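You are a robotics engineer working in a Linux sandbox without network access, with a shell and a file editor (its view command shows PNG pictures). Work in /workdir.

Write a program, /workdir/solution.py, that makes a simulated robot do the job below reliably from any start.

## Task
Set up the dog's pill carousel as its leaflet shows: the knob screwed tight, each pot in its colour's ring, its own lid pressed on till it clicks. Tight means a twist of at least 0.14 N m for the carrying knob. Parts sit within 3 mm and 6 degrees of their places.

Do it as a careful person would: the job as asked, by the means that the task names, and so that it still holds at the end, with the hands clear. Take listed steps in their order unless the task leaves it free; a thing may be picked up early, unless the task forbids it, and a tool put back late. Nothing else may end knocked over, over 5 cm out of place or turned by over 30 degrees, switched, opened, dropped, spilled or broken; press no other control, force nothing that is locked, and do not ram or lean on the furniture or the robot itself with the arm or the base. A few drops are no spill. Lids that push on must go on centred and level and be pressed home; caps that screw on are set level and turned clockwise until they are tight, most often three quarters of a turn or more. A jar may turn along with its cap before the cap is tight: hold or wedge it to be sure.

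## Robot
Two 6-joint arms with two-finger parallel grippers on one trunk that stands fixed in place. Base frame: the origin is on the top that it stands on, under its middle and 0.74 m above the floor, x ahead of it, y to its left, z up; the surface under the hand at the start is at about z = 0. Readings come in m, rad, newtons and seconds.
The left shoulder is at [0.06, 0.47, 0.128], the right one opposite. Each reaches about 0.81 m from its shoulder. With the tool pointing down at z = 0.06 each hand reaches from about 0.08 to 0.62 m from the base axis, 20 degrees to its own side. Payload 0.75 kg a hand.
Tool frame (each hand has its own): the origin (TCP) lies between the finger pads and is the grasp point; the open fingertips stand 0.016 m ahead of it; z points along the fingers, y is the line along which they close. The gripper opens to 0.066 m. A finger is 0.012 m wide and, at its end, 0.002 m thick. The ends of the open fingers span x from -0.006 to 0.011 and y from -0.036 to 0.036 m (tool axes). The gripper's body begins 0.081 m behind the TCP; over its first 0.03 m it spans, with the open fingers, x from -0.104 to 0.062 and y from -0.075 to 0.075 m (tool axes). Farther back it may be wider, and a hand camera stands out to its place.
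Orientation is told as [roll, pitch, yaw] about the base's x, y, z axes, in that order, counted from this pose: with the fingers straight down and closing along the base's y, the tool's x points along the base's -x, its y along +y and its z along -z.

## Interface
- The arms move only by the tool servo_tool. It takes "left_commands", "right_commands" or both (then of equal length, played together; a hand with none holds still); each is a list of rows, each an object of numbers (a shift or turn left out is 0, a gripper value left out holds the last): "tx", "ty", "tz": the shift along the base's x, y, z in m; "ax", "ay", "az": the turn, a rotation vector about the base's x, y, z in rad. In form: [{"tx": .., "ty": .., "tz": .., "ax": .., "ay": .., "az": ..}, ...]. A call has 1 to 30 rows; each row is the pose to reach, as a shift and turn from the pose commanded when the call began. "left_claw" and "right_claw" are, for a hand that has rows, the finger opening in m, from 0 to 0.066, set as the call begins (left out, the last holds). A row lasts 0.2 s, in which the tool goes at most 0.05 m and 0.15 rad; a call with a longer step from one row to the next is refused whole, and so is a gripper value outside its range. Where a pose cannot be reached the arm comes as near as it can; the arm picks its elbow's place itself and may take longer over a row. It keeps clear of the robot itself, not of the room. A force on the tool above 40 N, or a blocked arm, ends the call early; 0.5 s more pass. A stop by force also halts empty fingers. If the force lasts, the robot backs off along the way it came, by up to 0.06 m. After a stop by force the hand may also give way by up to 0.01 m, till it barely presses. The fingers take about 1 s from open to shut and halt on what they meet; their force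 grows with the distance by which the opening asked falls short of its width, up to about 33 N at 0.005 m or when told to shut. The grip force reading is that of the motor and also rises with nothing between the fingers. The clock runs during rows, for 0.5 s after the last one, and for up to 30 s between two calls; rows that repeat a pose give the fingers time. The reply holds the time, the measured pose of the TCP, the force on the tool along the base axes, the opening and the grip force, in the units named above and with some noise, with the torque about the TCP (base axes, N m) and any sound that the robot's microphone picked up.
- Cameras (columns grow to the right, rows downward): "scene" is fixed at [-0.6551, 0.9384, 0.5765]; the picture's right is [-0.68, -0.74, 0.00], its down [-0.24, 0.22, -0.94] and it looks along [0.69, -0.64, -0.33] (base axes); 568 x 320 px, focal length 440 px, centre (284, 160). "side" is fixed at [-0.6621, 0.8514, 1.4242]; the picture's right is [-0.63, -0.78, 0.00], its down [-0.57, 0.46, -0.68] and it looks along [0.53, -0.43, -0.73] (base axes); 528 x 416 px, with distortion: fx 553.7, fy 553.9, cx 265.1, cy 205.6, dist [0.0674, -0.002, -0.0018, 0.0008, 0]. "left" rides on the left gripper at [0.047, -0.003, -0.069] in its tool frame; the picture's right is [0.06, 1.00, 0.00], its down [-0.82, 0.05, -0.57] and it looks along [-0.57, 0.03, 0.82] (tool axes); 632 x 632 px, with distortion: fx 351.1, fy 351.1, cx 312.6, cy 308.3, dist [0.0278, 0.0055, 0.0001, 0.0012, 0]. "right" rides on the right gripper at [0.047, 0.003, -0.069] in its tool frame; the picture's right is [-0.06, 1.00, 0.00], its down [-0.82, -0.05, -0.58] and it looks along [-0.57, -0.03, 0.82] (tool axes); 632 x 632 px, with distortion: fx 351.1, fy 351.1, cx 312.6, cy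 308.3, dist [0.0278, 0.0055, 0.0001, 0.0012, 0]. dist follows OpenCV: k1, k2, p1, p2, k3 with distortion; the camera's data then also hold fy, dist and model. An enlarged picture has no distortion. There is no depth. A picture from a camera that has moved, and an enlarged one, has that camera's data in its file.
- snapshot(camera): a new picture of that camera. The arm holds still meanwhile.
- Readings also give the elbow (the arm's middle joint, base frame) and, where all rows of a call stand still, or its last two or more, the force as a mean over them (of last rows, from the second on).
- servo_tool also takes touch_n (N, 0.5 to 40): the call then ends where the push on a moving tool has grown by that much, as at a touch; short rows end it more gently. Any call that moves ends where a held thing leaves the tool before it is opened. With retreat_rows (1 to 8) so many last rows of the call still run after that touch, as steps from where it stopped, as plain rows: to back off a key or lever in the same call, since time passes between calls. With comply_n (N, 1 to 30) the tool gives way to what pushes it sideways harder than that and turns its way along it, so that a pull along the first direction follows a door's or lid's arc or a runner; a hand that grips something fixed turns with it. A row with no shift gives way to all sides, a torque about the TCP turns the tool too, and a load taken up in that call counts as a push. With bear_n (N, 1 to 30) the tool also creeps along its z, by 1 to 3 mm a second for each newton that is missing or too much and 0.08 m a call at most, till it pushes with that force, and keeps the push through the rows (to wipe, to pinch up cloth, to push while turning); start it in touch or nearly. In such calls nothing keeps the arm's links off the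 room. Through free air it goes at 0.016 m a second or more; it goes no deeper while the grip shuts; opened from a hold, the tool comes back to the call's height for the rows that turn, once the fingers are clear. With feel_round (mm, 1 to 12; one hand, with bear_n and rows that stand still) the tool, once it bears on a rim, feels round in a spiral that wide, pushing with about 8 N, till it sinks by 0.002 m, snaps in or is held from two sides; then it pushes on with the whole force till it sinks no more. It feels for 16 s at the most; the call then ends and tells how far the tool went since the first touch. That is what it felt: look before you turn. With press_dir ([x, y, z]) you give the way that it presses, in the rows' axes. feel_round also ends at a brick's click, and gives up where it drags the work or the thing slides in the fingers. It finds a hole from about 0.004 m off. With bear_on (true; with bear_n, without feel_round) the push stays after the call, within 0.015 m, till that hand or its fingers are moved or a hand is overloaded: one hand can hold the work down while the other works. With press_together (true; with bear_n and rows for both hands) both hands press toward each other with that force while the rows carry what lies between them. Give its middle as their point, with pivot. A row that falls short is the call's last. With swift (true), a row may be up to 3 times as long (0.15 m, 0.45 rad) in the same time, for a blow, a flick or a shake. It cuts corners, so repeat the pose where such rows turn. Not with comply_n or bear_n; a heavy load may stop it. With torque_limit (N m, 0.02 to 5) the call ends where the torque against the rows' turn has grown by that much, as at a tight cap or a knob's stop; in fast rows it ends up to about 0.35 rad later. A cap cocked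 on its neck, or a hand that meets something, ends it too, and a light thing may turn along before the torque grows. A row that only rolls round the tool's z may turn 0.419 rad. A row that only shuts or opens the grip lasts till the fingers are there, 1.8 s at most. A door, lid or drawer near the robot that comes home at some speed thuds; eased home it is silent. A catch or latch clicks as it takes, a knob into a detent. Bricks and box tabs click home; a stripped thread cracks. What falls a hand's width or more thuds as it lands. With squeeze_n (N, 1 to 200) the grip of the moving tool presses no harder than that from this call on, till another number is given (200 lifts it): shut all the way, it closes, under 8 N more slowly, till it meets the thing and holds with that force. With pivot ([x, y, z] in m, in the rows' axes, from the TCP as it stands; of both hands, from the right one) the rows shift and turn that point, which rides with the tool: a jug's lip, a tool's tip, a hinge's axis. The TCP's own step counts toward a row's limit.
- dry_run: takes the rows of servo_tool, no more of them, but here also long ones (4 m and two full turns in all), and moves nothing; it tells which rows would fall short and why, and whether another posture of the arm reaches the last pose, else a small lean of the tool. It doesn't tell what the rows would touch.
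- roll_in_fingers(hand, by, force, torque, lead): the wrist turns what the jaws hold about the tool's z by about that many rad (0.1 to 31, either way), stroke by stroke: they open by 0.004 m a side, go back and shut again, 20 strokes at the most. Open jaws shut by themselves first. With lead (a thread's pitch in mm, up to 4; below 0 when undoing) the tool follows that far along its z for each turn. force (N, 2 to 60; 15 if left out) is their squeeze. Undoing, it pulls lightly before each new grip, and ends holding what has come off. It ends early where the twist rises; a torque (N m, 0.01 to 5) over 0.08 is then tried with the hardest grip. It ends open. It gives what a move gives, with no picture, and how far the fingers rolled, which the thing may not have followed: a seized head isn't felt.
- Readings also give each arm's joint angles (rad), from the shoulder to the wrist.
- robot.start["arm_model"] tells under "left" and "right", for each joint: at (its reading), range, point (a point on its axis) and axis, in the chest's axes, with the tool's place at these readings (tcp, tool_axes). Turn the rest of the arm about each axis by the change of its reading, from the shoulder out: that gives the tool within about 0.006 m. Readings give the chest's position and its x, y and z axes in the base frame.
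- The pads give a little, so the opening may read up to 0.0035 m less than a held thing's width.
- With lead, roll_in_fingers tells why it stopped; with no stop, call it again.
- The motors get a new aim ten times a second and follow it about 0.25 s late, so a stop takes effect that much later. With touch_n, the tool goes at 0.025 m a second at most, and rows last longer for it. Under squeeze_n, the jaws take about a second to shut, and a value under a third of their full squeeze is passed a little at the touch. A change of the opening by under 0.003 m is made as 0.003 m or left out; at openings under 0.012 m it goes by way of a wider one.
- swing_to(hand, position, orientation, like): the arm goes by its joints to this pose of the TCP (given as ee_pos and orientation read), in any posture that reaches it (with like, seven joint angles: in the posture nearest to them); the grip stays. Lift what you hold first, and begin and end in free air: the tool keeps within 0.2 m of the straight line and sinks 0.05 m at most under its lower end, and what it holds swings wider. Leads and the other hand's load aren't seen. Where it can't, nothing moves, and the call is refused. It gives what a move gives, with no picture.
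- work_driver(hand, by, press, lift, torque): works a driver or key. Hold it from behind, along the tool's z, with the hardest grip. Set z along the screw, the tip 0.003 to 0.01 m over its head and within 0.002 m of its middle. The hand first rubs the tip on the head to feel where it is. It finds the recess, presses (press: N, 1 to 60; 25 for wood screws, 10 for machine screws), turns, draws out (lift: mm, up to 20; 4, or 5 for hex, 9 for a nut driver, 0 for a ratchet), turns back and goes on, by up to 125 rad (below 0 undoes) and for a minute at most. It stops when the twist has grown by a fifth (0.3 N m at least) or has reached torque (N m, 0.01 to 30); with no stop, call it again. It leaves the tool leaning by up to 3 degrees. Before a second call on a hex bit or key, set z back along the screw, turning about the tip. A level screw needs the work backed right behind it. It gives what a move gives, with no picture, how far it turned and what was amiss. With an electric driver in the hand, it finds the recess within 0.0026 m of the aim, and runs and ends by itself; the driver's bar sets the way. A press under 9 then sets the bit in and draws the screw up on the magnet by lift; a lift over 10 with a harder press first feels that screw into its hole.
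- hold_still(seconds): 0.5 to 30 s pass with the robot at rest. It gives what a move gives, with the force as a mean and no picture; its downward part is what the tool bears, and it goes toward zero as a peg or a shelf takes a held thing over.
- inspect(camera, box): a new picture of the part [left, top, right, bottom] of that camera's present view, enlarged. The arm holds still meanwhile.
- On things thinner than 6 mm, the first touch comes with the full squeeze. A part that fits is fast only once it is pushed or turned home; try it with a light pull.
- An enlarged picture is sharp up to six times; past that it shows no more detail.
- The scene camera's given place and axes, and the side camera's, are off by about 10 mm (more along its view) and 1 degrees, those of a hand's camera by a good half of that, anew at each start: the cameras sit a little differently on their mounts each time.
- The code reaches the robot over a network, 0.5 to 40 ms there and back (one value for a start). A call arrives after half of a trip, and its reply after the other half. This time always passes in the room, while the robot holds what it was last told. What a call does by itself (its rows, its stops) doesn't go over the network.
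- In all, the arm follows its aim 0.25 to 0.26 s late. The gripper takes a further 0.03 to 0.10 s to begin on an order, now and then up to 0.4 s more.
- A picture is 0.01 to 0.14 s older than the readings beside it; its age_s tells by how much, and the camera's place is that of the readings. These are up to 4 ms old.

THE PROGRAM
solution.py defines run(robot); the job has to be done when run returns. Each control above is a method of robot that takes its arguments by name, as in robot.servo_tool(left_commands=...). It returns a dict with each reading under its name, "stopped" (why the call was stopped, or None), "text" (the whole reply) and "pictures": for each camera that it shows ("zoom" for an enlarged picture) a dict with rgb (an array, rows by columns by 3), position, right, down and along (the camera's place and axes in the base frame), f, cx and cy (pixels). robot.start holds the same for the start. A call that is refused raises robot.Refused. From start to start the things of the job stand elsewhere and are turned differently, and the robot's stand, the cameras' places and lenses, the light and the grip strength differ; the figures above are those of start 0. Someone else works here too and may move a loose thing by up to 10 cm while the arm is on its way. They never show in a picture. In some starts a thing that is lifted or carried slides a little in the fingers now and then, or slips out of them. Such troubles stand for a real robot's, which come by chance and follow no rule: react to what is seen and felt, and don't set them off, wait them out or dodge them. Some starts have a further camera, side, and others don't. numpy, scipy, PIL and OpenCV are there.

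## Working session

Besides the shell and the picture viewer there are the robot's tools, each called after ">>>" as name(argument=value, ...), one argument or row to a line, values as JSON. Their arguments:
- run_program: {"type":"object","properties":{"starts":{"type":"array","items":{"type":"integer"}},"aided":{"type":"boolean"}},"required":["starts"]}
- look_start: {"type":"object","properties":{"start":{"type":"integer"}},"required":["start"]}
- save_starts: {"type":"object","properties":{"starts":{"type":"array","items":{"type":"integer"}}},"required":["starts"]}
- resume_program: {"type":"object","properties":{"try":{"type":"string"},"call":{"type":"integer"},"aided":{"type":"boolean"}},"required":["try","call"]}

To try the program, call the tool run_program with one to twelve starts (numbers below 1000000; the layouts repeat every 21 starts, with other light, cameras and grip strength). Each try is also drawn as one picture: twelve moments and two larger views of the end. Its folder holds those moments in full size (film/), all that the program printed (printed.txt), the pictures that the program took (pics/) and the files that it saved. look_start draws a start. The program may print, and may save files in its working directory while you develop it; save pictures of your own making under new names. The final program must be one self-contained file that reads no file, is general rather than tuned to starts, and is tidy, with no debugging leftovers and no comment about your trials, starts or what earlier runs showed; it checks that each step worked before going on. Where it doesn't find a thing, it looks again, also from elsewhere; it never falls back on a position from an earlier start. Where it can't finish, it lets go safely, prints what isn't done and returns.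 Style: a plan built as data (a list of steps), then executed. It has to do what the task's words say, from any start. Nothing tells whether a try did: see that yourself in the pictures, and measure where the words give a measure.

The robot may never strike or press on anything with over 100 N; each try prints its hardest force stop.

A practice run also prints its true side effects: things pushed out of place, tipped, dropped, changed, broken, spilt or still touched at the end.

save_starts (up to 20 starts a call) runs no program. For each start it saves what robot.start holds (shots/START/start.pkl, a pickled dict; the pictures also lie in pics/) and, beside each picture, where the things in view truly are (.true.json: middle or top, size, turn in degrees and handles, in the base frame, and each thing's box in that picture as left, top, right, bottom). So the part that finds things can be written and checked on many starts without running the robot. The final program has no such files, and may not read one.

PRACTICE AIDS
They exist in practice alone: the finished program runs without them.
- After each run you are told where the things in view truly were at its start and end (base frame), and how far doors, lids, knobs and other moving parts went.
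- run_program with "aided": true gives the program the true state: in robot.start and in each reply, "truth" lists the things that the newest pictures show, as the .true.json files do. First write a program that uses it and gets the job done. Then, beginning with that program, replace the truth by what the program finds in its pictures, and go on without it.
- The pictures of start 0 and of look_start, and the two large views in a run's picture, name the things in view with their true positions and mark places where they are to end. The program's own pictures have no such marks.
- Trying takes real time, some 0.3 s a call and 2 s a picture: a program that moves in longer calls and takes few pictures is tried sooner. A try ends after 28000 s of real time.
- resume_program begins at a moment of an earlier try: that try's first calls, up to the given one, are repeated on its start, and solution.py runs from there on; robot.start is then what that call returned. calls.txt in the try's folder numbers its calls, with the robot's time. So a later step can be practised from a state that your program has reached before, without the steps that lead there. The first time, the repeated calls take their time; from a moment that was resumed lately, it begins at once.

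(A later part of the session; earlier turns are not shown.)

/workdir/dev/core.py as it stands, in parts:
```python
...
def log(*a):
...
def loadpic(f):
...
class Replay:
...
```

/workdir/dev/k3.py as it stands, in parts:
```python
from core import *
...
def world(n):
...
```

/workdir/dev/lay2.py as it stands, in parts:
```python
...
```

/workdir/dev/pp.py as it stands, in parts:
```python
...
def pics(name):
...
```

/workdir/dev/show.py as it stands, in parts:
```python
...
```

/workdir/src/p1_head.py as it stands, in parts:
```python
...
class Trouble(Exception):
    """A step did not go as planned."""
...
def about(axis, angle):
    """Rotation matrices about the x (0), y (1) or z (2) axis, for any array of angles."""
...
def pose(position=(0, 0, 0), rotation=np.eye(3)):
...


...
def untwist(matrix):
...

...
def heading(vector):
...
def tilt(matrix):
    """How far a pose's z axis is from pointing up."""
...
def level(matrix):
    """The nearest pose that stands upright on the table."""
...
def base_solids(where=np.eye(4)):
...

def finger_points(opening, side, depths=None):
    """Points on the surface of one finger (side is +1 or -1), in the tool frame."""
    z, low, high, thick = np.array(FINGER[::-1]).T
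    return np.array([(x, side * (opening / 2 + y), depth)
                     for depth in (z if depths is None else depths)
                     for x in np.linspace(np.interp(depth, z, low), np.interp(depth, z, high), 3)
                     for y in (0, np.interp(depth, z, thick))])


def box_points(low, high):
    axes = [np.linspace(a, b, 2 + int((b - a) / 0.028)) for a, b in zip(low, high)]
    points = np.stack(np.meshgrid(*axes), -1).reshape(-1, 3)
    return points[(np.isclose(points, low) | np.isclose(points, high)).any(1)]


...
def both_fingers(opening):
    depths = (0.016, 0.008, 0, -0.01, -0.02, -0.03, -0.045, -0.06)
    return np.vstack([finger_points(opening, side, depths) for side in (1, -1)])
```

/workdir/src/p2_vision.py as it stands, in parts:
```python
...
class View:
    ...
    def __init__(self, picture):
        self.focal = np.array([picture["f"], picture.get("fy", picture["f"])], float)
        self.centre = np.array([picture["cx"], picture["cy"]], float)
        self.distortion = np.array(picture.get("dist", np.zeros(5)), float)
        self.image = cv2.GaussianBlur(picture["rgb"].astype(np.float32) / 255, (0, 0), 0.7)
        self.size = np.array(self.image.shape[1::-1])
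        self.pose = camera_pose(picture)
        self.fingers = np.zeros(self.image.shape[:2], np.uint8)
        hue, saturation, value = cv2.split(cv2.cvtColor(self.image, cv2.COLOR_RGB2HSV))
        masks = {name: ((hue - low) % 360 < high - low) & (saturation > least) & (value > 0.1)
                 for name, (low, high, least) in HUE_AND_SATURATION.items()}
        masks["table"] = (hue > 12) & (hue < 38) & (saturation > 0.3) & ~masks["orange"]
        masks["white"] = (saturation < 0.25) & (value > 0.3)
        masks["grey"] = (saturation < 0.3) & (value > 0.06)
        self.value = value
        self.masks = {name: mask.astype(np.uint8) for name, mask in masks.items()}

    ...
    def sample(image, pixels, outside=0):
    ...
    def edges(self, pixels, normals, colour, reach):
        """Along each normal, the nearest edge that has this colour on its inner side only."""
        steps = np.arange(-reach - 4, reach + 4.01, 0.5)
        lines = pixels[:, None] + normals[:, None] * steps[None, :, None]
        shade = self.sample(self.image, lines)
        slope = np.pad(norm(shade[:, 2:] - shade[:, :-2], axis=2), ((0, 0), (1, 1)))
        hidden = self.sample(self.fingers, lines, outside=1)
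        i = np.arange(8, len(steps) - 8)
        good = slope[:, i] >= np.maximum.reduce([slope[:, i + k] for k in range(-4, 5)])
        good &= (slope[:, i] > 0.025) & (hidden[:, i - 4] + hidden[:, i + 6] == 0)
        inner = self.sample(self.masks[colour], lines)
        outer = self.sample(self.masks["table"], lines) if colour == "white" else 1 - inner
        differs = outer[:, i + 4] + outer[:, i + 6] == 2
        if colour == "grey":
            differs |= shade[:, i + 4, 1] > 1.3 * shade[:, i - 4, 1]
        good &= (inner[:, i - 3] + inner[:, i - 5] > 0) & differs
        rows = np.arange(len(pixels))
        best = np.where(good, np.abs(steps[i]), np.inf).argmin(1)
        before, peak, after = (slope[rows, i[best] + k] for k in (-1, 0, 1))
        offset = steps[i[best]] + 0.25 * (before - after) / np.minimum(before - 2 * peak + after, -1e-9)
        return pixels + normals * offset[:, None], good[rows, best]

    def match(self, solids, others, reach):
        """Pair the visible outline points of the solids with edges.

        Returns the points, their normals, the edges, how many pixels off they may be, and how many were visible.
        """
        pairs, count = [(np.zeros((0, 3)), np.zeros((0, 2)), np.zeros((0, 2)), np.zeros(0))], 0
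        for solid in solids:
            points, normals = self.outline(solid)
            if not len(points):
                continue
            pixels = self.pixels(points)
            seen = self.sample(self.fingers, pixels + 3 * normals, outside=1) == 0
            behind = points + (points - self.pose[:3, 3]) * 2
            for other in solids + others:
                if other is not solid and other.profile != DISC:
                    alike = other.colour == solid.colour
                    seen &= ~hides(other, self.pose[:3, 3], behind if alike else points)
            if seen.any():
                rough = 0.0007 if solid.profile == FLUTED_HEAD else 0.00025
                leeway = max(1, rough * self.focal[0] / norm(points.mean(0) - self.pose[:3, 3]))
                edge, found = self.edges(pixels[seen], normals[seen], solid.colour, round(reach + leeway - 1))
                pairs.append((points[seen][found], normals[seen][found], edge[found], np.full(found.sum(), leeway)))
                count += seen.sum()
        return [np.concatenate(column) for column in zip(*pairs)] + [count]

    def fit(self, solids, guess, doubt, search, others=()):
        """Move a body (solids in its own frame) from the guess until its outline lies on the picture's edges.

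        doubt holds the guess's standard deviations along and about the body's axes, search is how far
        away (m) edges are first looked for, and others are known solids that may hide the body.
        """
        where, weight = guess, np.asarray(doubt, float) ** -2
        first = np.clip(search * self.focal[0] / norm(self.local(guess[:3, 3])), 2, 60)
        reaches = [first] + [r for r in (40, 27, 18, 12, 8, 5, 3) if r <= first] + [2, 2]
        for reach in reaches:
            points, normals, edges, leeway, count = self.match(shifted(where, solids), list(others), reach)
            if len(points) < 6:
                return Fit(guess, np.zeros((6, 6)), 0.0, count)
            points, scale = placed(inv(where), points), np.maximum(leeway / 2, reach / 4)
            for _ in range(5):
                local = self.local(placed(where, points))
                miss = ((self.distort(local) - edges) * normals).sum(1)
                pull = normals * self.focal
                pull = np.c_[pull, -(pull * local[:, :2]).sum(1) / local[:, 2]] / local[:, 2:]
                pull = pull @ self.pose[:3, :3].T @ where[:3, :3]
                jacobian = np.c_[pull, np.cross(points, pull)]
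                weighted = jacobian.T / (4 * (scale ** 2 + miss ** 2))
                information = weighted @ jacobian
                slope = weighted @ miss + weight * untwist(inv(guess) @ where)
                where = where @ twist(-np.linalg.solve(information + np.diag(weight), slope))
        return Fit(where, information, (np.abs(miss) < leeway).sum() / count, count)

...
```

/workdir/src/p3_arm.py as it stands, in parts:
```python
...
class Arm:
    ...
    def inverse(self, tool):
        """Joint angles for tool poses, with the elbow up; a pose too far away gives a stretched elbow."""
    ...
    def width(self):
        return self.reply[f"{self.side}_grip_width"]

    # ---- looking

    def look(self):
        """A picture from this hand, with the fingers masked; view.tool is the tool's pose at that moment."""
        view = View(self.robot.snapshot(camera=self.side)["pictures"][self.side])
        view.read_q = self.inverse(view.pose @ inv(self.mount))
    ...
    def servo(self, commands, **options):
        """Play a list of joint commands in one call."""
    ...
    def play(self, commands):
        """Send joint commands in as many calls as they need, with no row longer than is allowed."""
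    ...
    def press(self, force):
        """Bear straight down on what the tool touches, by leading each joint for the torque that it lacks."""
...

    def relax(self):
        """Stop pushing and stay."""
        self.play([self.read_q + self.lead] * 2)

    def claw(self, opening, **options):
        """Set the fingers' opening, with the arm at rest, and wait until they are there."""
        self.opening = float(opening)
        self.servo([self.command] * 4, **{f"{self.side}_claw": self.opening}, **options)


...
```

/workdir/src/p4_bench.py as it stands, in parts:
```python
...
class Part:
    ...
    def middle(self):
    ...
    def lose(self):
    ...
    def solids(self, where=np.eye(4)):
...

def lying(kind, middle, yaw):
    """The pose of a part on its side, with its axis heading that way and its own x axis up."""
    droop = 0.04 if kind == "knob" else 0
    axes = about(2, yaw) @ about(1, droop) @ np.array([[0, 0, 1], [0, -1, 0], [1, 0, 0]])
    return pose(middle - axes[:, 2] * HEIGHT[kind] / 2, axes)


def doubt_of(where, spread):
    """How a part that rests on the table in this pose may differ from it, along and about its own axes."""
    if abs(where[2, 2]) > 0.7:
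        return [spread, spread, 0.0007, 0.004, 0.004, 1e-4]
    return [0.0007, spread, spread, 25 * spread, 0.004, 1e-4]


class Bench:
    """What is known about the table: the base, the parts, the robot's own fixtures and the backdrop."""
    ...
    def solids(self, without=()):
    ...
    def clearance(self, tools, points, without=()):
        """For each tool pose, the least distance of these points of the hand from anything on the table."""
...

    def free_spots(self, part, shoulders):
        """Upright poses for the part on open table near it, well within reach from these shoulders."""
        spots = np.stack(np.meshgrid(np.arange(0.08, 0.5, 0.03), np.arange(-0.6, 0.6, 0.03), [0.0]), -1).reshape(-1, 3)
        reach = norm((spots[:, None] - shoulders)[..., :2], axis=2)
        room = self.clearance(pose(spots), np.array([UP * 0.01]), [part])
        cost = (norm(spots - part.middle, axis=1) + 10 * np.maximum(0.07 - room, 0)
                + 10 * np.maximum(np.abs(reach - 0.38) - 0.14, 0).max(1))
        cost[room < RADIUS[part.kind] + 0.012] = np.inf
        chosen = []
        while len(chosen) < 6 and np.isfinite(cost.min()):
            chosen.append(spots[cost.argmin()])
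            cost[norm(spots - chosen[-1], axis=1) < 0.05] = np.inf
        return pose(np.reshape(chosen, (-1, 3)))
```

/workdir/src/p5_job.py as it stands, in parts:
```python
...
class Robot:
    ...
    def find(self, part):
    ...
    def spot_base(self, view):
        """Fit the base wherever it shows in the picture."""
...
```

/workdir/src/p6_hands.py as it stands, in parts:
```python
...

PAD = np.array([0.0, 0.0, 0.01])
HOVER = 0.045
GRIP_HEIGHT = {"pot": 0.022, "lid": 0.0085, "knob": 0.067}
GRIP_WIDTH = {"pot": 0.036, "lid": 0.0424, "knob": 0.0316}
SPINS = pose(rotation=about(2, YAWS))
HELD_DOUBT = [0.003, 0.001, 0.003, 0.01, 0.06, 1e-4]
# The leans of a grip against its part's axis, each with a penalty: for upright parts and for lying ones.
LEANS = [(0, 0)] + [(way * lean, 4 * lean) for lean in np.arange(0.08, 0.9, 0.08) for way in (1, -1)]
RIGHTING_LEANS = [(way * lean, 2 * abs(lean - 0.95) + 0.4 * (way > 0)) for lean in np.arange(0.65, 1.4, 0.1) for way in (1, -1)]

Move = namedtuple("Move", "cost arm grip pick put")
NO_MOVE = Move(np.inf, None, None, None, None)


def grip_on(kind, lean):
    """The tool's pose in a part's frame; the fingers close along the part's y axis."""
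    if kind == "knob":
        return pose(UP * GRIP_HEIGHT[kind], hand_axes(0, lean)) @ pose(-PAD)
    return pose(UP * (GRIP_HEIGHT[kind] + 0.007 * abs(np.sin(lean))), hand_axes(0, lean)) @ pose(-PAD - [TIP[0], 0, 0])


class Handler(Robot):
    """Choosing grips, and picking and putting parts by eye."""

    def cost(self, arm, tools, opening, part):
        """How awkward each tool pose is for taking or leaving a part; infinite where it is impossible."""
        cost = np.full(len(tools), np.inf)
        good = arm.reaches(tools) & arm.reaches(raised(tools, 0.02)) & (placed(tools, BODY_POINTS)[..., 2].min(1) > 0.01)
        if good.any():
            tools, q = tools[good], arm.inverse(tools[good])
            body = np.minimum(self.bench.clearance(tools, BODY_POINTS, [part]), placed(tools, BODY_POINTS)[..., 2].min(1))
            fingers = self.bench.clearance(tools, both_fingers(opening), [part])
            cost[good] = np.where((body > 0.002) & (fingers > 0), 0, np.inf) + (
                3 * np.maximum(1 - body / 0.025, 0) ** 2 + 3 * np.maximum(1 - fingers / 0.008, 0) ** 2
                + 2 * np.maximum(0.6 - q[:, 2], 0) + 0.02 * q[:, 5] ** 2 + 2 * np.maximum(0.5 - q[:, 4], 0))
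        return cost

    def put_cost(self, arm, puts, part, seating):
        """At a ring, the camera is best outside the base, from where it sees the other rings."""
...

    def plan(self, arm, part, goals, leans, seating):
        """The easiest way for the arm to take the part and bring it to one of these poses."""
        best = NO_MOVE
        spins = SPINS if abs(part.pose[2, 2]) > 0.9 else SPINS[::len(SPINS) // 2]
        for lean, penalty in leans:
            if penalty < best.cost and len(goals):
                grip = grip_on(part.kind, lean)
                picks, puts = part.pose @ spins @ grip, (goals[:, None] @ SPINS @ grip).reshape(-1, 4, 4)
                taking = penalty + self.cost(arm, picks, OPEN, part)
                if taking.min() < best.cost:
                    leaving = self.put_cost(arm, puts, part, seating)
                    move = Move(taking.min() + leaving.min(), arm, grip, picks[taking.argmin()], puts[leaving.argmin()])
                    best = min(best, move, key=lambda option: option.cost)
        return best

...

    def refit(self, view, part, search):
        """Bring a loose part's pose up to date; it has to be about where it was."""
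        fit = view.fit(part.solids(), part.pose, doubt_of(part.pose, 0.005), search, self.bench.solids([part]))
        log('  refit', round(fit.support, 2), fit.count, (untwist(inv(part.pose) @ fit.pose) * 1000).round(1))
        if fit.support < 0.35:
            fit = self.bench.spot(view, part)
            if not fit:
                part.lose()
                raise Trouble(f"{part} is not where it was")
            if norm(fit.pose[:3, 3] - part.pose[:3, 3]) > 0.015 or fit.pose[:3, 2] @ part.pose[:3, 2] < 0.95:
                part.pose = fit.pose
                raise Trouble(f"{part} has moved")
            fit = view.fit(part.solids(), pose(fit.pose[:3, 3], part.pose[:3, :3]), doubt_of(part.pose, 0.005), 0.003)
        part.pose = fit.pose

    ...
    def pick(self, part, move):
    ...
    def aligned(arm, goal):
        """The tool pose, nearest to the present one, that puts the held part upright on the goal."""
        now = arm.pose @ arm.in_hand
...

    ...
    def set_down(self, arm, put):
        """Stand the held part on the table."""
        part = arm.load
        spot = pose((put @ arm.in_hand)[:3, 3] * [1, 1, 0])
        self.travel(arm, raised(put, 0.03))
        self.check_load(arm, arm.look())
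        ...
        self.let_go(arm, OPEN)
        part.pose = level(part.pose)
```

```bash
cd /workdir; grep -v '  turn\|refit\|at grip\|  base\|  over\|calib' runs/019_start3/out.txt | cut -c1-150 | head -120; cd dev; python lay2.py | head -21
```

```text
agree [ 0.0142544  -0.01191499] 1.3902786208911129
[ 0.3294 -0.0699  0.    ] [('the red pot', [0.125, 0.04, 0.017]), ('the orange pot', [0.492, 0.205, 0.017]), ('the yellow pot', [0.351, 0.329, 0.017])
TROUBLE set the knob on its stud there is no good grip on the knob 196.9
  found base [ 0.329 -0.07   0.   ] 0.75
  found the knob [ 0.217 -0.525  0.017] 0.87
TROUBLE set the knob on its stud there is no good grip on the knob 208.8
  found base [ 0.33 -0.07  0.  ] 0.76
  found the knob [ 0.217 -0.524  0.017] 0.9
TROUBLE set the knob on its stud there is no good grip on the knob 216.3
  found base [ 0.329 -0.07   0.   ] 0.74
  found the knob [ 0.216 -0.525  0.017] 0.93
TROUBLE set the knob on its stud there is no good grip on the knob 223.6
  found base [ 0.329 -0.07   0.   ] 0.76
  found the knob [ 0.217 -0.524  0.017] 0.91
TROUBLE set the knob on its stud there is no good grip on the knob 230.8
the red pot direct right 0.85 inf lean 0.0 at [0.125 0.04  0.017] to [ 0.388 -0.068  0.052] q [[1.44, 0.86, 1.03, 0.0, 1.25, 0.05], [0.89, 0.85, 0.99,
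  held 1.0 0.99 109 [ 0.  -0.1  0.   3.   7.4  0. ] 0.0341
  held 0.47 0.46 66 [-0.2  0.1 -0.2  0.5 20.  -0. ] 0.0341
  held 0.7 0.74 47 [  0.3   0.1  -0.2   0.1 -10.   -0. ] 0.0341
  enter [ 1.3  2.5 11.7] [0.2, 0.8, 6.5]
  rest [ 1.4  2.5 11.7] [0.8, -0.4, 5.8]
  held 0.71 0.76 45 [  0.3   0.2  -0.3   0.3 -12.5  -0. ] 0.0341
  enter [ 0.6  1.7 13. ] [0.4, 1.1, 1.0]
  rest [ 0.7 -0.1  9.8] [1.9, -0.2, 5.4]
  held 0.62 0.64 45 [ 0.2  0.2 -0.3  0.4 -7.4 -0. ] 0.0341
  enter [ 0.5  0.6 11. ] [0.3, 0.3, 1.3]
  rest [ 0.9 -1.2  5.5] [3.0, 1.3, 2.1]
  held 0.6 0.6 45 [  0.3   0.2  -0.3   0.3 -11.5  -0. ] 0.0341
  enter [ 1.4  0.5 10. ] [0.6, -0.2, 5.3]
  rest [ 0.8 -0.8  4.9] [1.0, 1.8, 1.7]
TROUBLE seat the red pot the red pot does not go in 280.6
  held 0.94 0.96 109 [  0.2  -0.2   0.2   0.3 -16.5   0. ] 0.0341
  down [-0.6 -1.7  0.4  2.4 -4.3  2.1] [-0.9, -0.9, 9.6]
  found base [ 0.329 -0.07   0.   ] 0.77
the red pot direct right 0.85 inf lean 0.0 at [ 0.351 -0.361  0.017] to [ 0.388 -0.068  0.052] q [[0.36, 0.27, 1.99, 0.0, 0.88, 0.0], [0.89, 0.85, 0.9
  held 0.96 0.93 105 [ -0.1  -0.1   0.1  -0.  -14.2   0. ] 0.0338
  held 0.57 0.51 60 [-0.3 -0.  -0.1  0.4  7.5 -0. ] 0.0338
  held 0.56 0.57 48 [-0.2 -0.1  0.  -0.5  9.9 -0. ] 0.0338
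  enter [ 1.   0.4 10.1] [0.4, -0.8, 6.5]
  rest [ 0.8 -0.9  6.7] [1.8, 1.2, 1.7]
  held 0.62 0.69 45 [  0.4   0.3  -0.3  -0.1 -27.9  -0. ] 0.0338
  enter [ 0.3 -0.3  9.7] [-2.1, -3.1, 3.0]
  rest [ 0.4 -0.4  9.6] [2.1, 1.5, 6.2]
  held 0.62 0.67 45 [  0.2   0.2  -0.3  -0.1 -23.1   0. ] 0.0338
  enter [ 0.5  0.7 10.8] [1.7, 0.3, 6.9]
  rest [ 1.4  0.4 10.4] [0.6, 0.1, 3.2]
  held 0.42 0.5 45 [  0.1   0.1  -0.2  -0.3 -19.6  -0. ] 0.0338
  enter [ 1.2  0.4 10. ] [0.0, 0.0, 5.1]
  rest [ 0.8 -1.1  4.9] [0.2, 0.3, 1.5]
TROUBLE seat the red pot the red pot does not go in 344.6
  held 0.98 0.99 105 [ -0.1   0.    0.   -0.1 -11.4   0. ] 0.0338
  down [-0.3  0.6  0.5 -0.8 -0.8 -0.1] [0.1, 0.8, 8.4]
  found base [ 0.329 -0.07   0.   ] 0.75
the red pot direct right 0.85 inf lean 0.0 at [ 0.139 -0.03   0.017] to [ 0.387 -0.068  0.052] q [[1.39, 0.65, 1.41, 0.0, 1.09, -0.0], [0.89, 0.85, 0.
  held 0.86 0.95 109 [  0.2  -0.2   0.3   0.1 -16.2   0. ] 0.0341
  held 0.46 0.49 63 [-0.1  0.4 -0.6  0.3 17.8 -0. ] 0.0341
  held 0.6 0.56 48 [ 0.4  0.2 -0.2  0.2 -9.4 -0. ] 0.0341
  enter [ 0.5  0.6 10.6] [0.8, 0.0, 10.3]
  rest [ 0.7  0.5 10.4] [0.7, 0.6, 8.2]
  held 0.8 0.8 44 [ 0.3  0.2 -0.2  0.3 -5.   0. ] 0.0341
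  enter [ 0.6  0.4 10.4] [-0.8, -2.8, 4.8]
  rest [ 0.7 -0.7  7. ] [4.4, 3.5, 3.0]
  held 0.76 0.8 45 [ 0.3  0.2 -0.2  0.3 -5.9 -0. ] 0.0341
  enter [ 0.3 -0.8  9.5] [1.2, 0.0, 2.3]
  rest [ 0.7 -1.5  3.7] [3.4, 3.0, 2.6]
  held 0.73 0.73 44 [  0.4   0.2  -0.3   0.3 -10.    0. ] 0.0341
  enter [ 1.5  1.1 10.8] [0.8, 0.7, 9.9]
  rest [ 1.5  1.  10.7] [-1.6, -2.3, 6.4]
TROUBLE seat the red pot the red pot does not go in 407.6
  held 0.96 0.94 108 [ 0.2 -0.1  0.1  2.  -1.2 -0. ] 0.0341
  down [-0.8  1.   0.3 -7.  -4.8  1.3] [-0.1, 0.4, 2.8]
  found base [ 0.329 -0.07   0.   ] 0.75
the red pot direct right 0.85 inf lean 0.0 at [ 0.35  -0.359  0.017] to [ 0.387 -0.069  0.052] q [[0.37, 0.27, 1.99, 0.0, 0.88, 0.01], [0.89, 0.84, 0.
  held 0.91 0.9 107 [-0.1  0.  -0.   0.6  4.5 -0. ] 0.0338
  held 0.56 0.55 61 [-0.2  0.3 -0.3  0.1 20.3  0. ] 0.0338
  held 0.5 0.52 48 [-0.1 -0.2  0.1 -0.2  4.6  0. ] 0.0338
  enter [ 1.  -0.   9.6] [2.4, 1.6, 7.2]
  rest [ 1.3 -0.1  7.3] [-0.9, -2.3, 2.1]
  held 0.69 0.7 45 [ 0.   0.1 -0.2  0.2 -3.4  0. ] 0.0338
  enter [ 1.5  1.4 11. ] [1.1, 0.0, 6.6]
  rest [ 1.7  1.2 10.7] [1.2, 1.9, 9.6]
  held 0.69 0.69 45 [ 0.1  0.2 -0.3  0.5 -8.1  0. ] 0.0338
  enter [ 1.7  1.6 11. ] [0.1, -0.5, 6.5]
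  rest [ 1.6  0.7 10.2] [-0.2, -0.7, 7.7]
  held 0.73 0.71 45 [  0.1   0.3  -0.3   0.5 -10.8  -0. ] 0.0338
  enter [ 0.6  0.5 10. ] [0.4, -0.7, 6.0]
  rest [ 0.5 -0.4  5.1] [1.8, 1.0, 2.1]
TROUBLE seat the red pot the red pot does not go in 478.9
  held 0.4 0.98 109 [  0.   -0.1  -2.1   1.9 -12.3   0. ] 0.0338
  SLID
  down [-0.1  0.8  0.3 -0.1  0.9  0.6] [-1.1, 1.2, 7.9]
  found base [ 0.329 -0.07   0.   ] 0.75
the red pot direct right 0.85 inf lean 0.0 at [ 0.139 -0.03   0.017] to [ 0.387 -0.069  0.052] q [[1.39, 0.65, 1.41, 0.0, 1.08, -0.01], [0.89, 0.84, 0
  held 0.94 0.94 109 [ 0.   0.  -0.   2.5  2.8  0. ] 0.0338
  held 0.56 0.55 64 [-0.2  0.3 -0.3  0.7 18.5 -0. ] 0.0338
  held 0.84 0.86 45 [ 0.2  0.2 -0.3  0.5 -7.7 -0. ] 0.0338
  enter [ 0.9 -0.2 10. ] [1.2, 0.4, 5.9]
  rest [ 0.8 -0.6  5.6] [1.1, 0.2, 1.3]
  held 0.82 0.82 45 [  0.5   0.2  -0.3   0.2 -19.    0. ] 0.0338
  enter [ 0.5 -0.6  7.7] [-1.0, -0.5, 2.1]
  rest [ 0.7 -0.7 -0. ] [3.3, 2.0, 10.9]
  seat the red pot 0.97 59 [-0.7  0.2  0.2  3.   1.3  0. ]
the orange pot relay left 2.95 0.0 lean 0.0 at [0.492 0.205 0.017] to [ 0.14  -0.032  0.032] q [[-0.55, 0.84, 1.08, -0.0, 1.23, -0.03], [-1.41, 0.83, 
TROUBLE seat the orange pot the orange pot has moved 545.5
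  found base [ 0.329 -0.07   0.   ] 0.69
the orange pot relay left 2.98 0.23 lean 0.0 at [0.566 0.192 0.016] to [ 0.14  -0.032  0.032] q [[-0.51, 1.14, 0.51, -0.0, 1.49, 1.59], [-1.41, 0.83, 
  held 0.89 0.93 103 [-0.   0.   0.  -1.6  3.3 -0. ] 0.0346
  held 0.97 0.96 103 [ 0.  -0.  -0.  -1.6 -2.6 -0. ] 0.0346
  down [-0.2  0.4 -0.9 -1.5  1.3 -3.2] [0.1, 1.7, 5.5]
the orange pot direct right 0.79 inf lean 0.0 at [ 0.141 -0.03   0.017] to [ 0.366 -0.115  0.052] q [[1.39, 0.65, 1.41, 0.0, 1.08, -0.01], [0.86, 0.68
  held 0.82 0.8 109 [  0.   -0.1   0.3   0.7 -18.5  -0. ] 0.0338
  held 0.2 0.27 65 [ -1.9   0.4   0.1  -0.6 -20.8  -0. ] 0.0338
TROUBLE seat the orange pot the orange pot has slipped 603.5
  held 0.82 0.79 109 [  0.   -0.1   0.3   1.4 -12.9   0. ] 0.0338
  down [-0.1  0.5  0.3  0.6 -0.3 -0.3] [-0.7, 1.1, 8.6]
  found base [ 0.329 -0.07   0.   ] 0.72
the orange pot direct right 0.79 inf lean 0.0 at [ 0.14  -0.03   0.017] to [ 0.366 -0.115  0.052] q [[1.39, 0.65, 1.41, 0.0, 1.08, -0.01], [0.86, 0.68
  held 0.81 0.79 106 [  0.   -0.    0.1   0.8 -11.5  -0. ] 0.0338
  held 0.15 0.19 66 [ -1.8   0.6   0.6  -1.1 -36.    0. ] 0.0338
TROUBLE seat the orange pot the orange pot has slipped 629.9
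0 16 pill c [ 0.252 -0.151] sh [0.06  0.47  0.128] [np.float64(0.65), np.float64(0.372)] gap [0.036 0.053 0.069] far 0.588 near 0.15 knob [0.54, -0.395] 92
1 16 pill c [ 0.235 -0.142] sh [0.06  0.47  0.128] [np.float64(0.637), np.float64(0.372)] gap [0.061 0.071 0.091] far 0.537 near 0.151 knob [0.214, -0.328] 92
2 16 pill c [ 0.318 -0.156] sh [0.06  0.47  0.128] [np.float64(0.677), np.float64(0.407)] gap [0.044 0.052 0.053] far 0.554 near 0.147 knob [0.203, -0.437] 92
3 16 pill c [ 0.328 -0.071] sh [0.06  0.47  0.128] [np.float64(0.604), np.float64(0.481)] gap [0.036 0.069 0.069] far 0.568 near 0.166 knob [0.216, -0.526] 92
4 16 pill c [ 0.338 -0.072] sh [0.06  0.47  0.128] [np.float64(0.609), np.float64(0.486)] gap [0.064 0.07  0.086] far 0.643 near 0.214 knob [0.311, -0.283] 92
5 16 pill c [0.334 0.019] sh [0.06  0.47  0.128] [np.float64(0.528), np.float64(0.56)] gap [0.032 0.061 0.072] far 0.6 near 0.224 knob [0.512, -0.362] 92
6 16 pill c [ 0.323 -0.066] sh [0.06  0.47  0.128] [np.float64(0.597), np.float64(0.482)] gap [0.036 0.061 0.083] far 0.582 near 0.22 knob [0.142, -0.171] 92
7 16 pill c [ 0.253 -0.05 ] sh [0.06  0.47  0.128] [np.float64(0.555), np.float64(0.462)] gap [0.041 0.054 0.064] far 0.6 near 0.18 knob [0.427, -0.331] 92
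8 16 pill c [ 0.225 -0.07 ] sh [0.06  0.47  0.128] [np.float64(0.565), np.float64(0.433)] gap [0.042 0.053 0.069] far 0.466 near 0.175 knob [0.232, -0.437] 92
9 16 pill c [0.363 0.016] sh [0.06  0.47  0.128] [np.float64(0.546), np.float64(0.573)] gap [0.035 0.053 0.074] far 0.505 near 0.188 knob [0.452, -0.295] 92
10 16 pill c [ 0.221 -0.055] sh [0.06  0.47  0.128] [np.float64(0.549), np.float64(0.445)] gap [0.065 0.069 0.087] far 0.566 near 0.155 knob [0.443, -0.348] 92
11 16 pill c [ 0.221 -0.077] sh [0.06  0.47  0.128] [np.float64(0.57), np.float64(0.425)] gap [0.083 0.136 0.149] far 0.632 near 0.171 knob [0.452, -0.535] 92
12 16 pill c [ 0.283 -0.072] sh [0.06  0.47  0.128] [np.float64(0.586), np.float64(0.456)] gap [0.029 0.037 0.074] far 0.559 near 0.215 knob [0.271, -0.43] 92
13 16 pill c [ 0.2  -0.12] sh [0.06  0.47  0.128] [np.float64(0.606), np.float64(0.377)] gap [0.039 0.058 0.101] far 0.512 near 0.133 knob [0.214, -0.444] 92
14 16 pill c [ 0.182 -0.095] sh [0.06  0.47  0.128] [np.float64(0.578), np.float64(0.394)] gap [0.045 0.045 0.06 ] far 0.475 near 0.154 knob [0.33, -0.316] 92
15 16 pill c [ 0.341 -0.046] sh [0.06  0.47  0.128] [np.float64(0.588), np.float64(0.509)] gap [0.039 0.057 0.075] far 0.594 near 0.156 knob [0.415, -0.213] 92
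16 16 pill c [ 0.378 -0.073] sh [0.06  0.47  0.128] [np.float64(0.629), np.float64(0.509)] gap [0.075 0.108 0.109] far 0.51 near 0.156 knob [0.198, -0.398] 92
17 16 pill c [ 0.252 -0.083] sh [0.06  0.47  0.128] [np.float64(0.585), np.float64(0.432)] gap [0.051 0.053 0.066] far 0.52 near 0.194 knob [0.344, -0.276] 92
18 16 pill c [ 0.443 -0.054] sh [0.06  0.47  0.128] [np.float64(0.649), np.float64(0.565)] gap [0.029 0.042 0.063] far 0.536 near 0.209 knob [0.496, -0.235] 92
19 16 pill c [ 0.174 -0.022] sh [0.06  0.47  0.128] [np.float64(0.505), np.float64(0.462)] gap [0.05  0.074 0.086] far 0.52 near 0.161 knob [0.371, -0.361] 92
20 16 pill c [ 0.43  -0.061] sh [0.06  0.47  0.128] [np.float64(0.647), np.float64(0.552)] gap [0.053 0.067 0.073] far 0.574 near 0.148 knob [0.354, -0.494] 92
```

```bash
cd /workdir; python - <<'EOF'
import re
def sub(f,a,b,n=1):
    s=open(f).read(); assert s.count(a)>=1,(f,a); assert n==0 or s.count(a)==n,(f,a,s.count(a)); open(f,'w').write(s.replace(a,b))
V='src/p2_vision.py'
sub(V,'''        masks = {name: ((hue - low) % 360 < high - low) & (saturation > least) & (value > 0.1)
                 for name, (low, high, least) in HUE_AND_SATURATION.items()}
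''','''        masks = {}
        for name, (low, high, least) in HUE_AND_SATURATION.items():
            masks["pale " + name] = ((hue - low) % 360 < high - low) & (saturation > 0.25) & (value > 0.1)
            masks[name] = masks["pale " + name] & (saturation > least)
''')
sub(V,'''        inner = self.sample(self.masks[colour], lines)
        outer = self.sample(self.masks["table"], lines) if colour == "white" else 1 - inner
        differs = outer[:, i + 4] + outer[:, i + 6] == 2
        if colour == "grey":
            differs |= shade[:, i + 4, 1] > 1.3 * shade[:, i - 4, 1]
        good &= (inner[:, i - 3] + inner[:, i - 5] > 0) & differs
''','''        ends = np.zeros_like(good)
        for name in {colour, "pale " + colour} & set(self.masks):
            inner = self.sample(self.masks[name], lines)
            outer = self.sample(self.masks["table"], lines) if colour == "white" else 1 - inner
            differs = outer[:, i + 4] + outer[:, i + 6] == 2
            if colour == "grey":
                differs |= shade[:, i + 4, 1] > 1.3 * shade[:, i - 4, 1]
            ends |= (inner[:, i - 3] + inner[:, i - 5] > 0) & differs
        good &= ends
''')
sub(V,'''        Returns the points, their normals, the edges, how many pixels off they may be, and how many were visible.
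        """
        pairs, count = [(np.zeros((0, 3)), np.zeros((0, 2)), np.zeros((0, 2)), np.zeros(0))], 0
''','''        Returns the points, their normals, the edges, how many pixels off they may be, each one's share
        in the verdict (a long outline does not outvote the short ones), and how many points were visible.
        """
        pairs, count, votes = [(np.zeros((0, 3)), np.zeros((0, 2)), np.zeros((0, 2)), np.zeros(0), np.zeros(0))], 0, 1e-9
''')
sub(V,'''                pairs.append((points[seen][found], normals[seen][found], edge[found], np.full(found.sum(), leeway)))
                count += seen.sum()
        return [np.concatenate(column) for column in zip(*pairs)] + [count]
''','''                vote = min(1, 50 / seen.sum())
                pairs.append((points[seen][found], normals[seen][found], edge[found],
                              np.full(found.sum(), leeway), np.full(found.sum(), vote)))
                count, votes = count + seen.sum(), votes + vote * seen.sum()
        points, normals, edges, leeway, shares = (np.concatenate(column) for column in zip(*pairs))
        return points, normals, edges, leeway, shares / votes, count
''')
sub(V,"points, normals, edges, leeway, count = self.match","points, normals, edges, leeway, shares, count = self.match")
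sub(V,"(np.abs(miss) < leeway).sum() / count, count)","shares[np.abs(miss) < leeway].sum(), count)")
EOF
cat > dev/t1.py <<'EOF'
from core import *
from pp import pics
import sys
run,P=pics('019_start3')
print([(c,t,f.split('/')[-1]) for c,t,f in P if 595<t<606])
run,P=pics('019_start0')
print([(c,t,f.split('/')[-1]) for c,t,f in P if 745<t<800])
EOF
cd dev; python t1.py; python pp.py 019_start3 596 604
```

```text
[(423, 599.4, '466_right.png'), (425, 600.8, '468_right.png'), (427, 603.5, '470_right.png')]
[(512, 788.2, '559_right.png'), (515, 795.0, '562_left.png'), (518, 797.4, '565_left.png')]
```

View /workdir/dev/t.png

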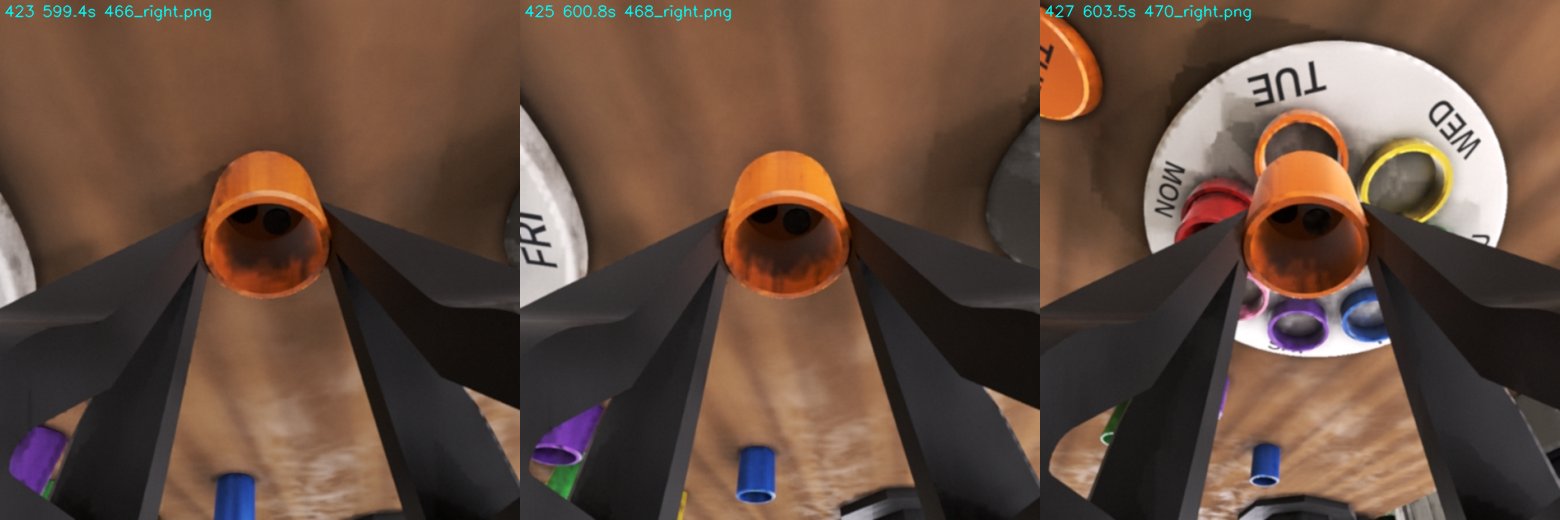

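```bash
cd /workdir/dev; cat > t1.py <<'EOF'
from core import *
R=Job(Replay(3)); arm=R.arms[1]; arm.calibrated=True
arm.reply=dict(arm.reply); arm.reply['right_grip_width']=0.0338
ih=inv(grip_on('pot',0)); p=R.bench.parts['pot','orange']
for f in ('466','468','470'):
    arm.robot.pic=loadpic(f'/workdir/runs/019_start3/pics/{f}_right.png'); v=arm.look()
    g=v.tool@ih
    fit=v.fit(p.solids(),g,[.005]*3+[.05]*2+[1e-4],0.008); 
    print(round(fit.support,2),fit.count,(untwist(inv(g)@fit.pose)*1000).round(1))
    if f=='466': ih=inv(v.tool)@fit.pose
    if f=='470':
        b=R.spot_base(v); print(b.support,b.count)
        for a in (0.9,-0.9,1.8): 
            w=v.fit(base_solids(),b.pose@pose(rotation=about(2,a)),[0.003, 0.003, 0.001, 0.004, 0.004, 0.02],0.012); print('wrong',w.support)
EOF
python t1.py
```

```text
0.72 111 [  0.    2.9   1.8  -5.7 -23.9  -0. ]
0.82 111 [-0.  -0.  -0.  -3.8 -0.5 -0. ]
0.53 110 [ 0.1 -0.2 -0.6 -5.7  8.9  0. ]
0.6083468622458622 696
wrong 0.1579901579896516
wrong 0.15990852065362213
wrong 0.14205459184722077
```

```bash
cd /workdir; cat > dev/ed.py <<'EOF'
def sub(f,a,b,n=1):
    import glob
    f=glob.glob(f'/workdir/src/{f}*.py')[0]
    s=open(f).read(); assert s.count(a)>=1,(f,a); assert n==0 or s.count(a)==n,(f,a,s.count(a)); open(f,'w').write(s.replace(a,b))
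def between(f,a,b,new):
    """replace from the start of a up to (not including) b"""
    import glob
    f=glob.glob(f'/workdir/src/{f}*.py')[0]
    s=open(f).read(); assert s.count(a)==1,(f,a,s.count(a)); i=s.index(a); j=len(s) if b is None else s.index(b,i+1); open(f,'w').write(s[:i]+new+s[j:])
EOF
cd dev; python - <<'EOF'
from ed import *
# fingers with a margin
between('p1','def finger_points','def box_points','''def finger_points(opening, side, depths, flare=0.0):
    """Points on one finger (side is +1 or -1) in the tool frame; flare adds a margin that grows from the tip up."""
    z, low, high, thick = np.array(FINGER[::-1]).T
    low, high, thick = (edge + way * flare * (TIP[2] - z) for edge, way in ((low, -1), (high, 1), (thick, 1)))
    return np.array([(x, side * (opening / 2 + y), depth) for depth in depths
                     for x in np.linspace(np.interp(depth, z, low), np.interp(depth, z, high), 3)
                     for y in (0, np.interp(depth, z, thick))])


''')
sub('p1','finger_points(opening, side, depths) for side','finger_points(opening, side, depths, 0.07) for side')
# arm
between('p3','    def relax(self)','    def claw','''    def sink(self, force):
        """Bear down until the tool goes no deeper."""
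        for _ in range(6):
            before = self.pose[2, 3]
            self.press(force)
            if before - self.pose[2, 3] < 0.0006:
                return

    def feel_in(self):
        """Feel round on a rim until the held thing drops in."""
        self.servo([self.command] * 4, bear_n=12, feel_round=4, press_dir=[0, 0, -1])

    def relax(self):
        """Stop pushing and stay."""
        self.play([self.read_q + self.lead] * 2)

''')
sub('p3','''        return self.reply[f"{self.side}_grip_width"]
''','''        return self.reply[f"{self.side}_grip_width"]

    @property
    def torque(self):
        """The twist about the upright that the hand meets."""
        return self.reply[f"{self.side}_moment"][2]
''')
# bench
between('p4','def lying(','def doubt_of','''def lying(kind, middle, yaw):
    """The pose of a part on its side on the table, with its axis heading that way and its own x axis up."""
    droop = 0.04 if kind == "knob" else 0
    axes = about(2, yaw) @ about(1, droop) @ np.array([[0, 0, 1], [0, -1, 0], [1, 0, 0]])
    return pose(middle * [1, 1, 0] + UP * RADIUS[kind] - axes[:, 2] * [1, 1, 0] * HEIGHT[kind] / 2, axes)


def resting(kind, where):
    """The nearest pose in which a part stands or lies on the table."""
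    if where[2, 2] > 0.7:
        return level(where)
    return lying(kind, where[:3, 3] + where[:3, 2] * HEIGHT[kind] / 2, heading(where[:3, 2]))


''')
between('p4','    def free_spots',None,'''    def free_spots(self, part, shoulders, radius):
        """Places near the part where that radius of table is open, well within reach from these shoulders."""
        spots = np.stack(np.meshgrid(np.arange(0.08, 0.5, 0.03), np.arange(-0.6, 0.6, 0.03), [0.0]), -1).reshape(-1, 3)
        reach = norm((spots[:, None] - shoulders)[..., :2], axis=2)
        room = self.clearance(pose(spots), np.array([UP * 0.01]), [part]) - radius
        cost = (norm(spots - part.middle, axis=1) + 10 * np.maximum(0.05 - room, 0)
                + 10 * np.maximum(np.abs(reach - 0.41) - 0.11, 0).max(1))
        cost[room < 0.012] = np.inf
        chosen = []
        while len(chosen) < 6 and np.isfinite(cost.min()):
            chosen.append(spots[cost.argmin()])
            cost[norm(spots - chosen[-1], axis=1) < 0.05] = np.inf
        return np.reshape(chosen, (-1, 3))
''')
EOF
python - <<'EOF'
from core import *
print(lying('knob',np.array([0,0,0.]),0)@np.array([0,0,HEIGHT['knob']/2,1]))
EOF
```

```text
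[0.         0.         0.01642442 1.        ]
```

```bash
cd /workdir/dev; python - <<'EOF'
from ed import *
between('p6','PAD =','def grip_on','''PAD = np.array([0.0, 0.0, 0.01])
HOVER = 0.045
GRIP_HEIGHT = {"pot": 0.022, "lid": 0.0085, "knob": 0.067}
GRIP_WIDTH = {"pot": 0.036, "lid": 0.0424, "knob": 0.0316}
SPINS = pose(rotation=about(2, YAWS))
HELD_DOUBT = [0.0015, 0.001, 0.004, 0.01, 0.06, 1e-4]


def leans_round(best, spread, step, weight):
    """Angles between a grip and its part's axis, each with a penalty that grows from the best one on."""
    offsets = sorted(np.arange(-round(spread / step), round(spread / step) + 1) * step, key=abs)
    return [(way * (best + offset), weight * abs(offset)) for offset in offsets for way in ((-1, 1) if best else (1,))]


SEATING_LEANS = leans_round(0, 0.48, 0.08, 4)
STANDING_LEANS = leans_round(0, 0.88, 0.08, 4)
RIGHTING_LEANS = leans_round(1.0, 0.4, 0.1, 2)
LYING_LEANS = leans_round(np.pi / 2, 0.6, 0.15, 2)

Move = namedtuple("Move", "cost arm grip pick put seating")
NO_MOVE = Move(np.inf, None, None, None, None, False)


def cheapest(moves):
    return min(moves, key=lambda move: move.cost)


def spun(where):
    """A round part's pose, turned about its axis in every way in which it can be gripped there."""
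    return where @ (SPINS if abs(where[2, 2]) > 0.9 else SPINS[::len(SPINS) // 2])


''')
sub('p6','+ 2 * np.maximum(0.6 - q[:, 2], 0) +','+ 3 * np.maximum(0.75 - q[:, 2], 0) +')
between('p6','    def plan(self','    def refit','''    def plan(self, arm, part, goals, leans, seating=False):
        """The easiest way for the arm to take the part and bring it to one of these poses."""
        best = NO_MOVE
        for lean, penalty in leans:
            if penalty < best.cost and len(goals):
                grip = grip_on(part.kind, lean)
                picks, puts = spun(part.pose) @ grip, np.vstack([spun(goal) for goal in goals]) @ grip
                taking = penalty + self.cost(arm, picks, OPEN, part)
                if taking.min() < best.cost:
                    leaving = self.put_cost(arm, puts, part, seating)
                    best = cheapest([best, Move(taking.min() + leaving.min(), arm, grip, picks[taking.argmin()],
                                                puts[leaving.argmin()], seating)])
        return best

    def stands(self, part, arms):
        """Poses in which the part can be stood on the table, within reach of these arms."""
        return pose(self.bench.free_spots(part, [arm.shoulder for arm in arms], RADIUS[part.kind]))

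    def beds(self, part, arm):
        """Poses in which the part can be laid on its side, such that the arm can stand it up from there."""
        return [lying(part.kind, spot, heading(spot - arm.shoulder) + angle)
                for spot in self.bench.free_spots(part, [arm.shoulder], 0.04) for angle in (-1.6, 1.6)]

    def choose(self, part, bother):
        """The part's next move: to its seat, or to where it is easier to take, if that is worth the bother."""
        seat = self.bench.base @ part.seat
        leans = SEATING_LEANS[:1] if part.kind == "knob" else SEATING_LEANS
        ideal = NO_MOVE
        for lean, penalty in leans:
            for arm in self.arms if penalty < ideal.cost else []:
                cost = penalty + self.put_cost(arm, spun(seat) @ grip_on(part.kind, lean), part, True).min()
                ideal = cheapest([ideal, NO_MOVE._replace(cost=cost, arm=arm)])
        if not ideal.arm:
            return NO_MOVE
        if tilt(part.pose) < 0.5:
            move = cheapest(self.plan(arm, part, [seat], leans, True) for arm in self.arms)
            if move.cost > ideal.cost + bother:
                other = cheapest(self.plan(arm, part, self.stands(part, [arm, ideal.arm]), STANDING_LEANS) for arm in self.arms)
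                move = other if other.cost + ideal.cost + bother < move.cost else move
            log('  ideal', ideal.arm.side, round(ideal.cost, 2))
            return move
        move = cheapest(self.plan(arm, part, self.stands(part, [arm, ideal.arm]), RIGHTING_LEANS) for arm in self.arms)
        if move.cost > 3 * bother:
            other = cheapest(self.plan(arm, part, self.beds(part, arm), LYING_LEANS) for arm in self.arms)
            move = other if other.cost + 3 * bother < move.cost else move
        return move

    def fetch(self, part):
        """Take a part in a grip that can seat it; it may have to be stood up or brought nearer first."""
        for bother in (0.8, 2, 4, 8):
            if part.pose is None:
                self.find(part)
            move = self.choose(part, bother)
            if not move.arm:
                break
            log(part, 'direct' if move.seating else 'relay', move.arm.side, round(move.cost, 2), 'lean', np.arctan2(-move.grip[0, 2], -move.grip[2, 2]).round(2), 'at', part.middle.round(3), 'to', move.put[:3, 3].round(3), 'q', move.arm.inverse(np.array([move.pick, move.put])).round(2).tolist(), 't', move.arm.reply['clock'])
            self.pick(part, move)
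            if move.seating:
                return move
            self.set_down(move.arm, move.put)
        part.lose()
        raise Trouble(f"there is no good grip on {part}")

''')
sub('p6',"spot = pose((put @ arm.in_hand)[:3, 3] * [1, 1, 0])","spot = resting(part.kind, put @ arm.in_hand)")
sub('p6',"part.pose = level(part.pose)","part.pose = resting(part.kind, part.pose)")
sub('p6','"""Stand the held part on the table."""','"""Put the held part on the table."""')
sub('p6','that puts the held part upright on the goal','that brings the held part into the goal\'s place and axis')
EOF
cat > k4.py <<'EOF'
from k3 import *
R,T=world(3); B=R.bench; k=B.parts['knob','grey']; arm=R.arms[1]
for p in B.parts.values(): p.pose=None
for r in (0.17,0.22,0.3,0.4,0.5,0.58):
    out=[]
    for yaw in np.arange(-3.14,3.14,.39):
        k.pose=lying('knob',arm.shoulder+[r,0,0],yaw)
        out.append(R.plan(arm,k,R.stands(k,[arm]),RIGHTING_LEANS).cost)
    print(r,np.round(out,1))
print(np.arange(-3.14,3.14,.39).round(1))
EOF
python k4.py
```

```text
0.17 [inf inf inf 0.5 0.1 0.1 0.1 0.1 0.1 0.1 0.1 0.1 0.1 0.3 inf inf inf]
0.22 [inf inf 0.2 0.1 0.1 0.1 0.1 0.1 0.1 0.1 0.1 0.1 0.1 0.1 0.1 2.9 inf]
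0.3 [inf 0.3 0.1 0.1 0.1 0.1 0.1 0.1 0.1 0.1 0.1 0.1 0.1 0.1 0.1 0.3 inf]
0.4 [inf 0.4 0.1 0.1 0.1 0.1 0.1 1.3 2.  1.5 0.3 0.1 0.1 0.1 0.1 0.4 inf]
0.5 [inf 0.4 0.1 0.1 0.1 inf inf inf inf inf inf inf 0.2 0.1 0.1 0.3 inf]
0.58 [inf 0.2 1.2 inf inf inf inf inf inf inf inf inf inf inf 1.3 0.2 inf]
[-3.1 -2.8 -2.4 -2.  -1.6 -1.2 -0.8 -0.4 -0.   0.4  0.8  1.2  1.5  1.9  2.3  2.7  3.1]
```

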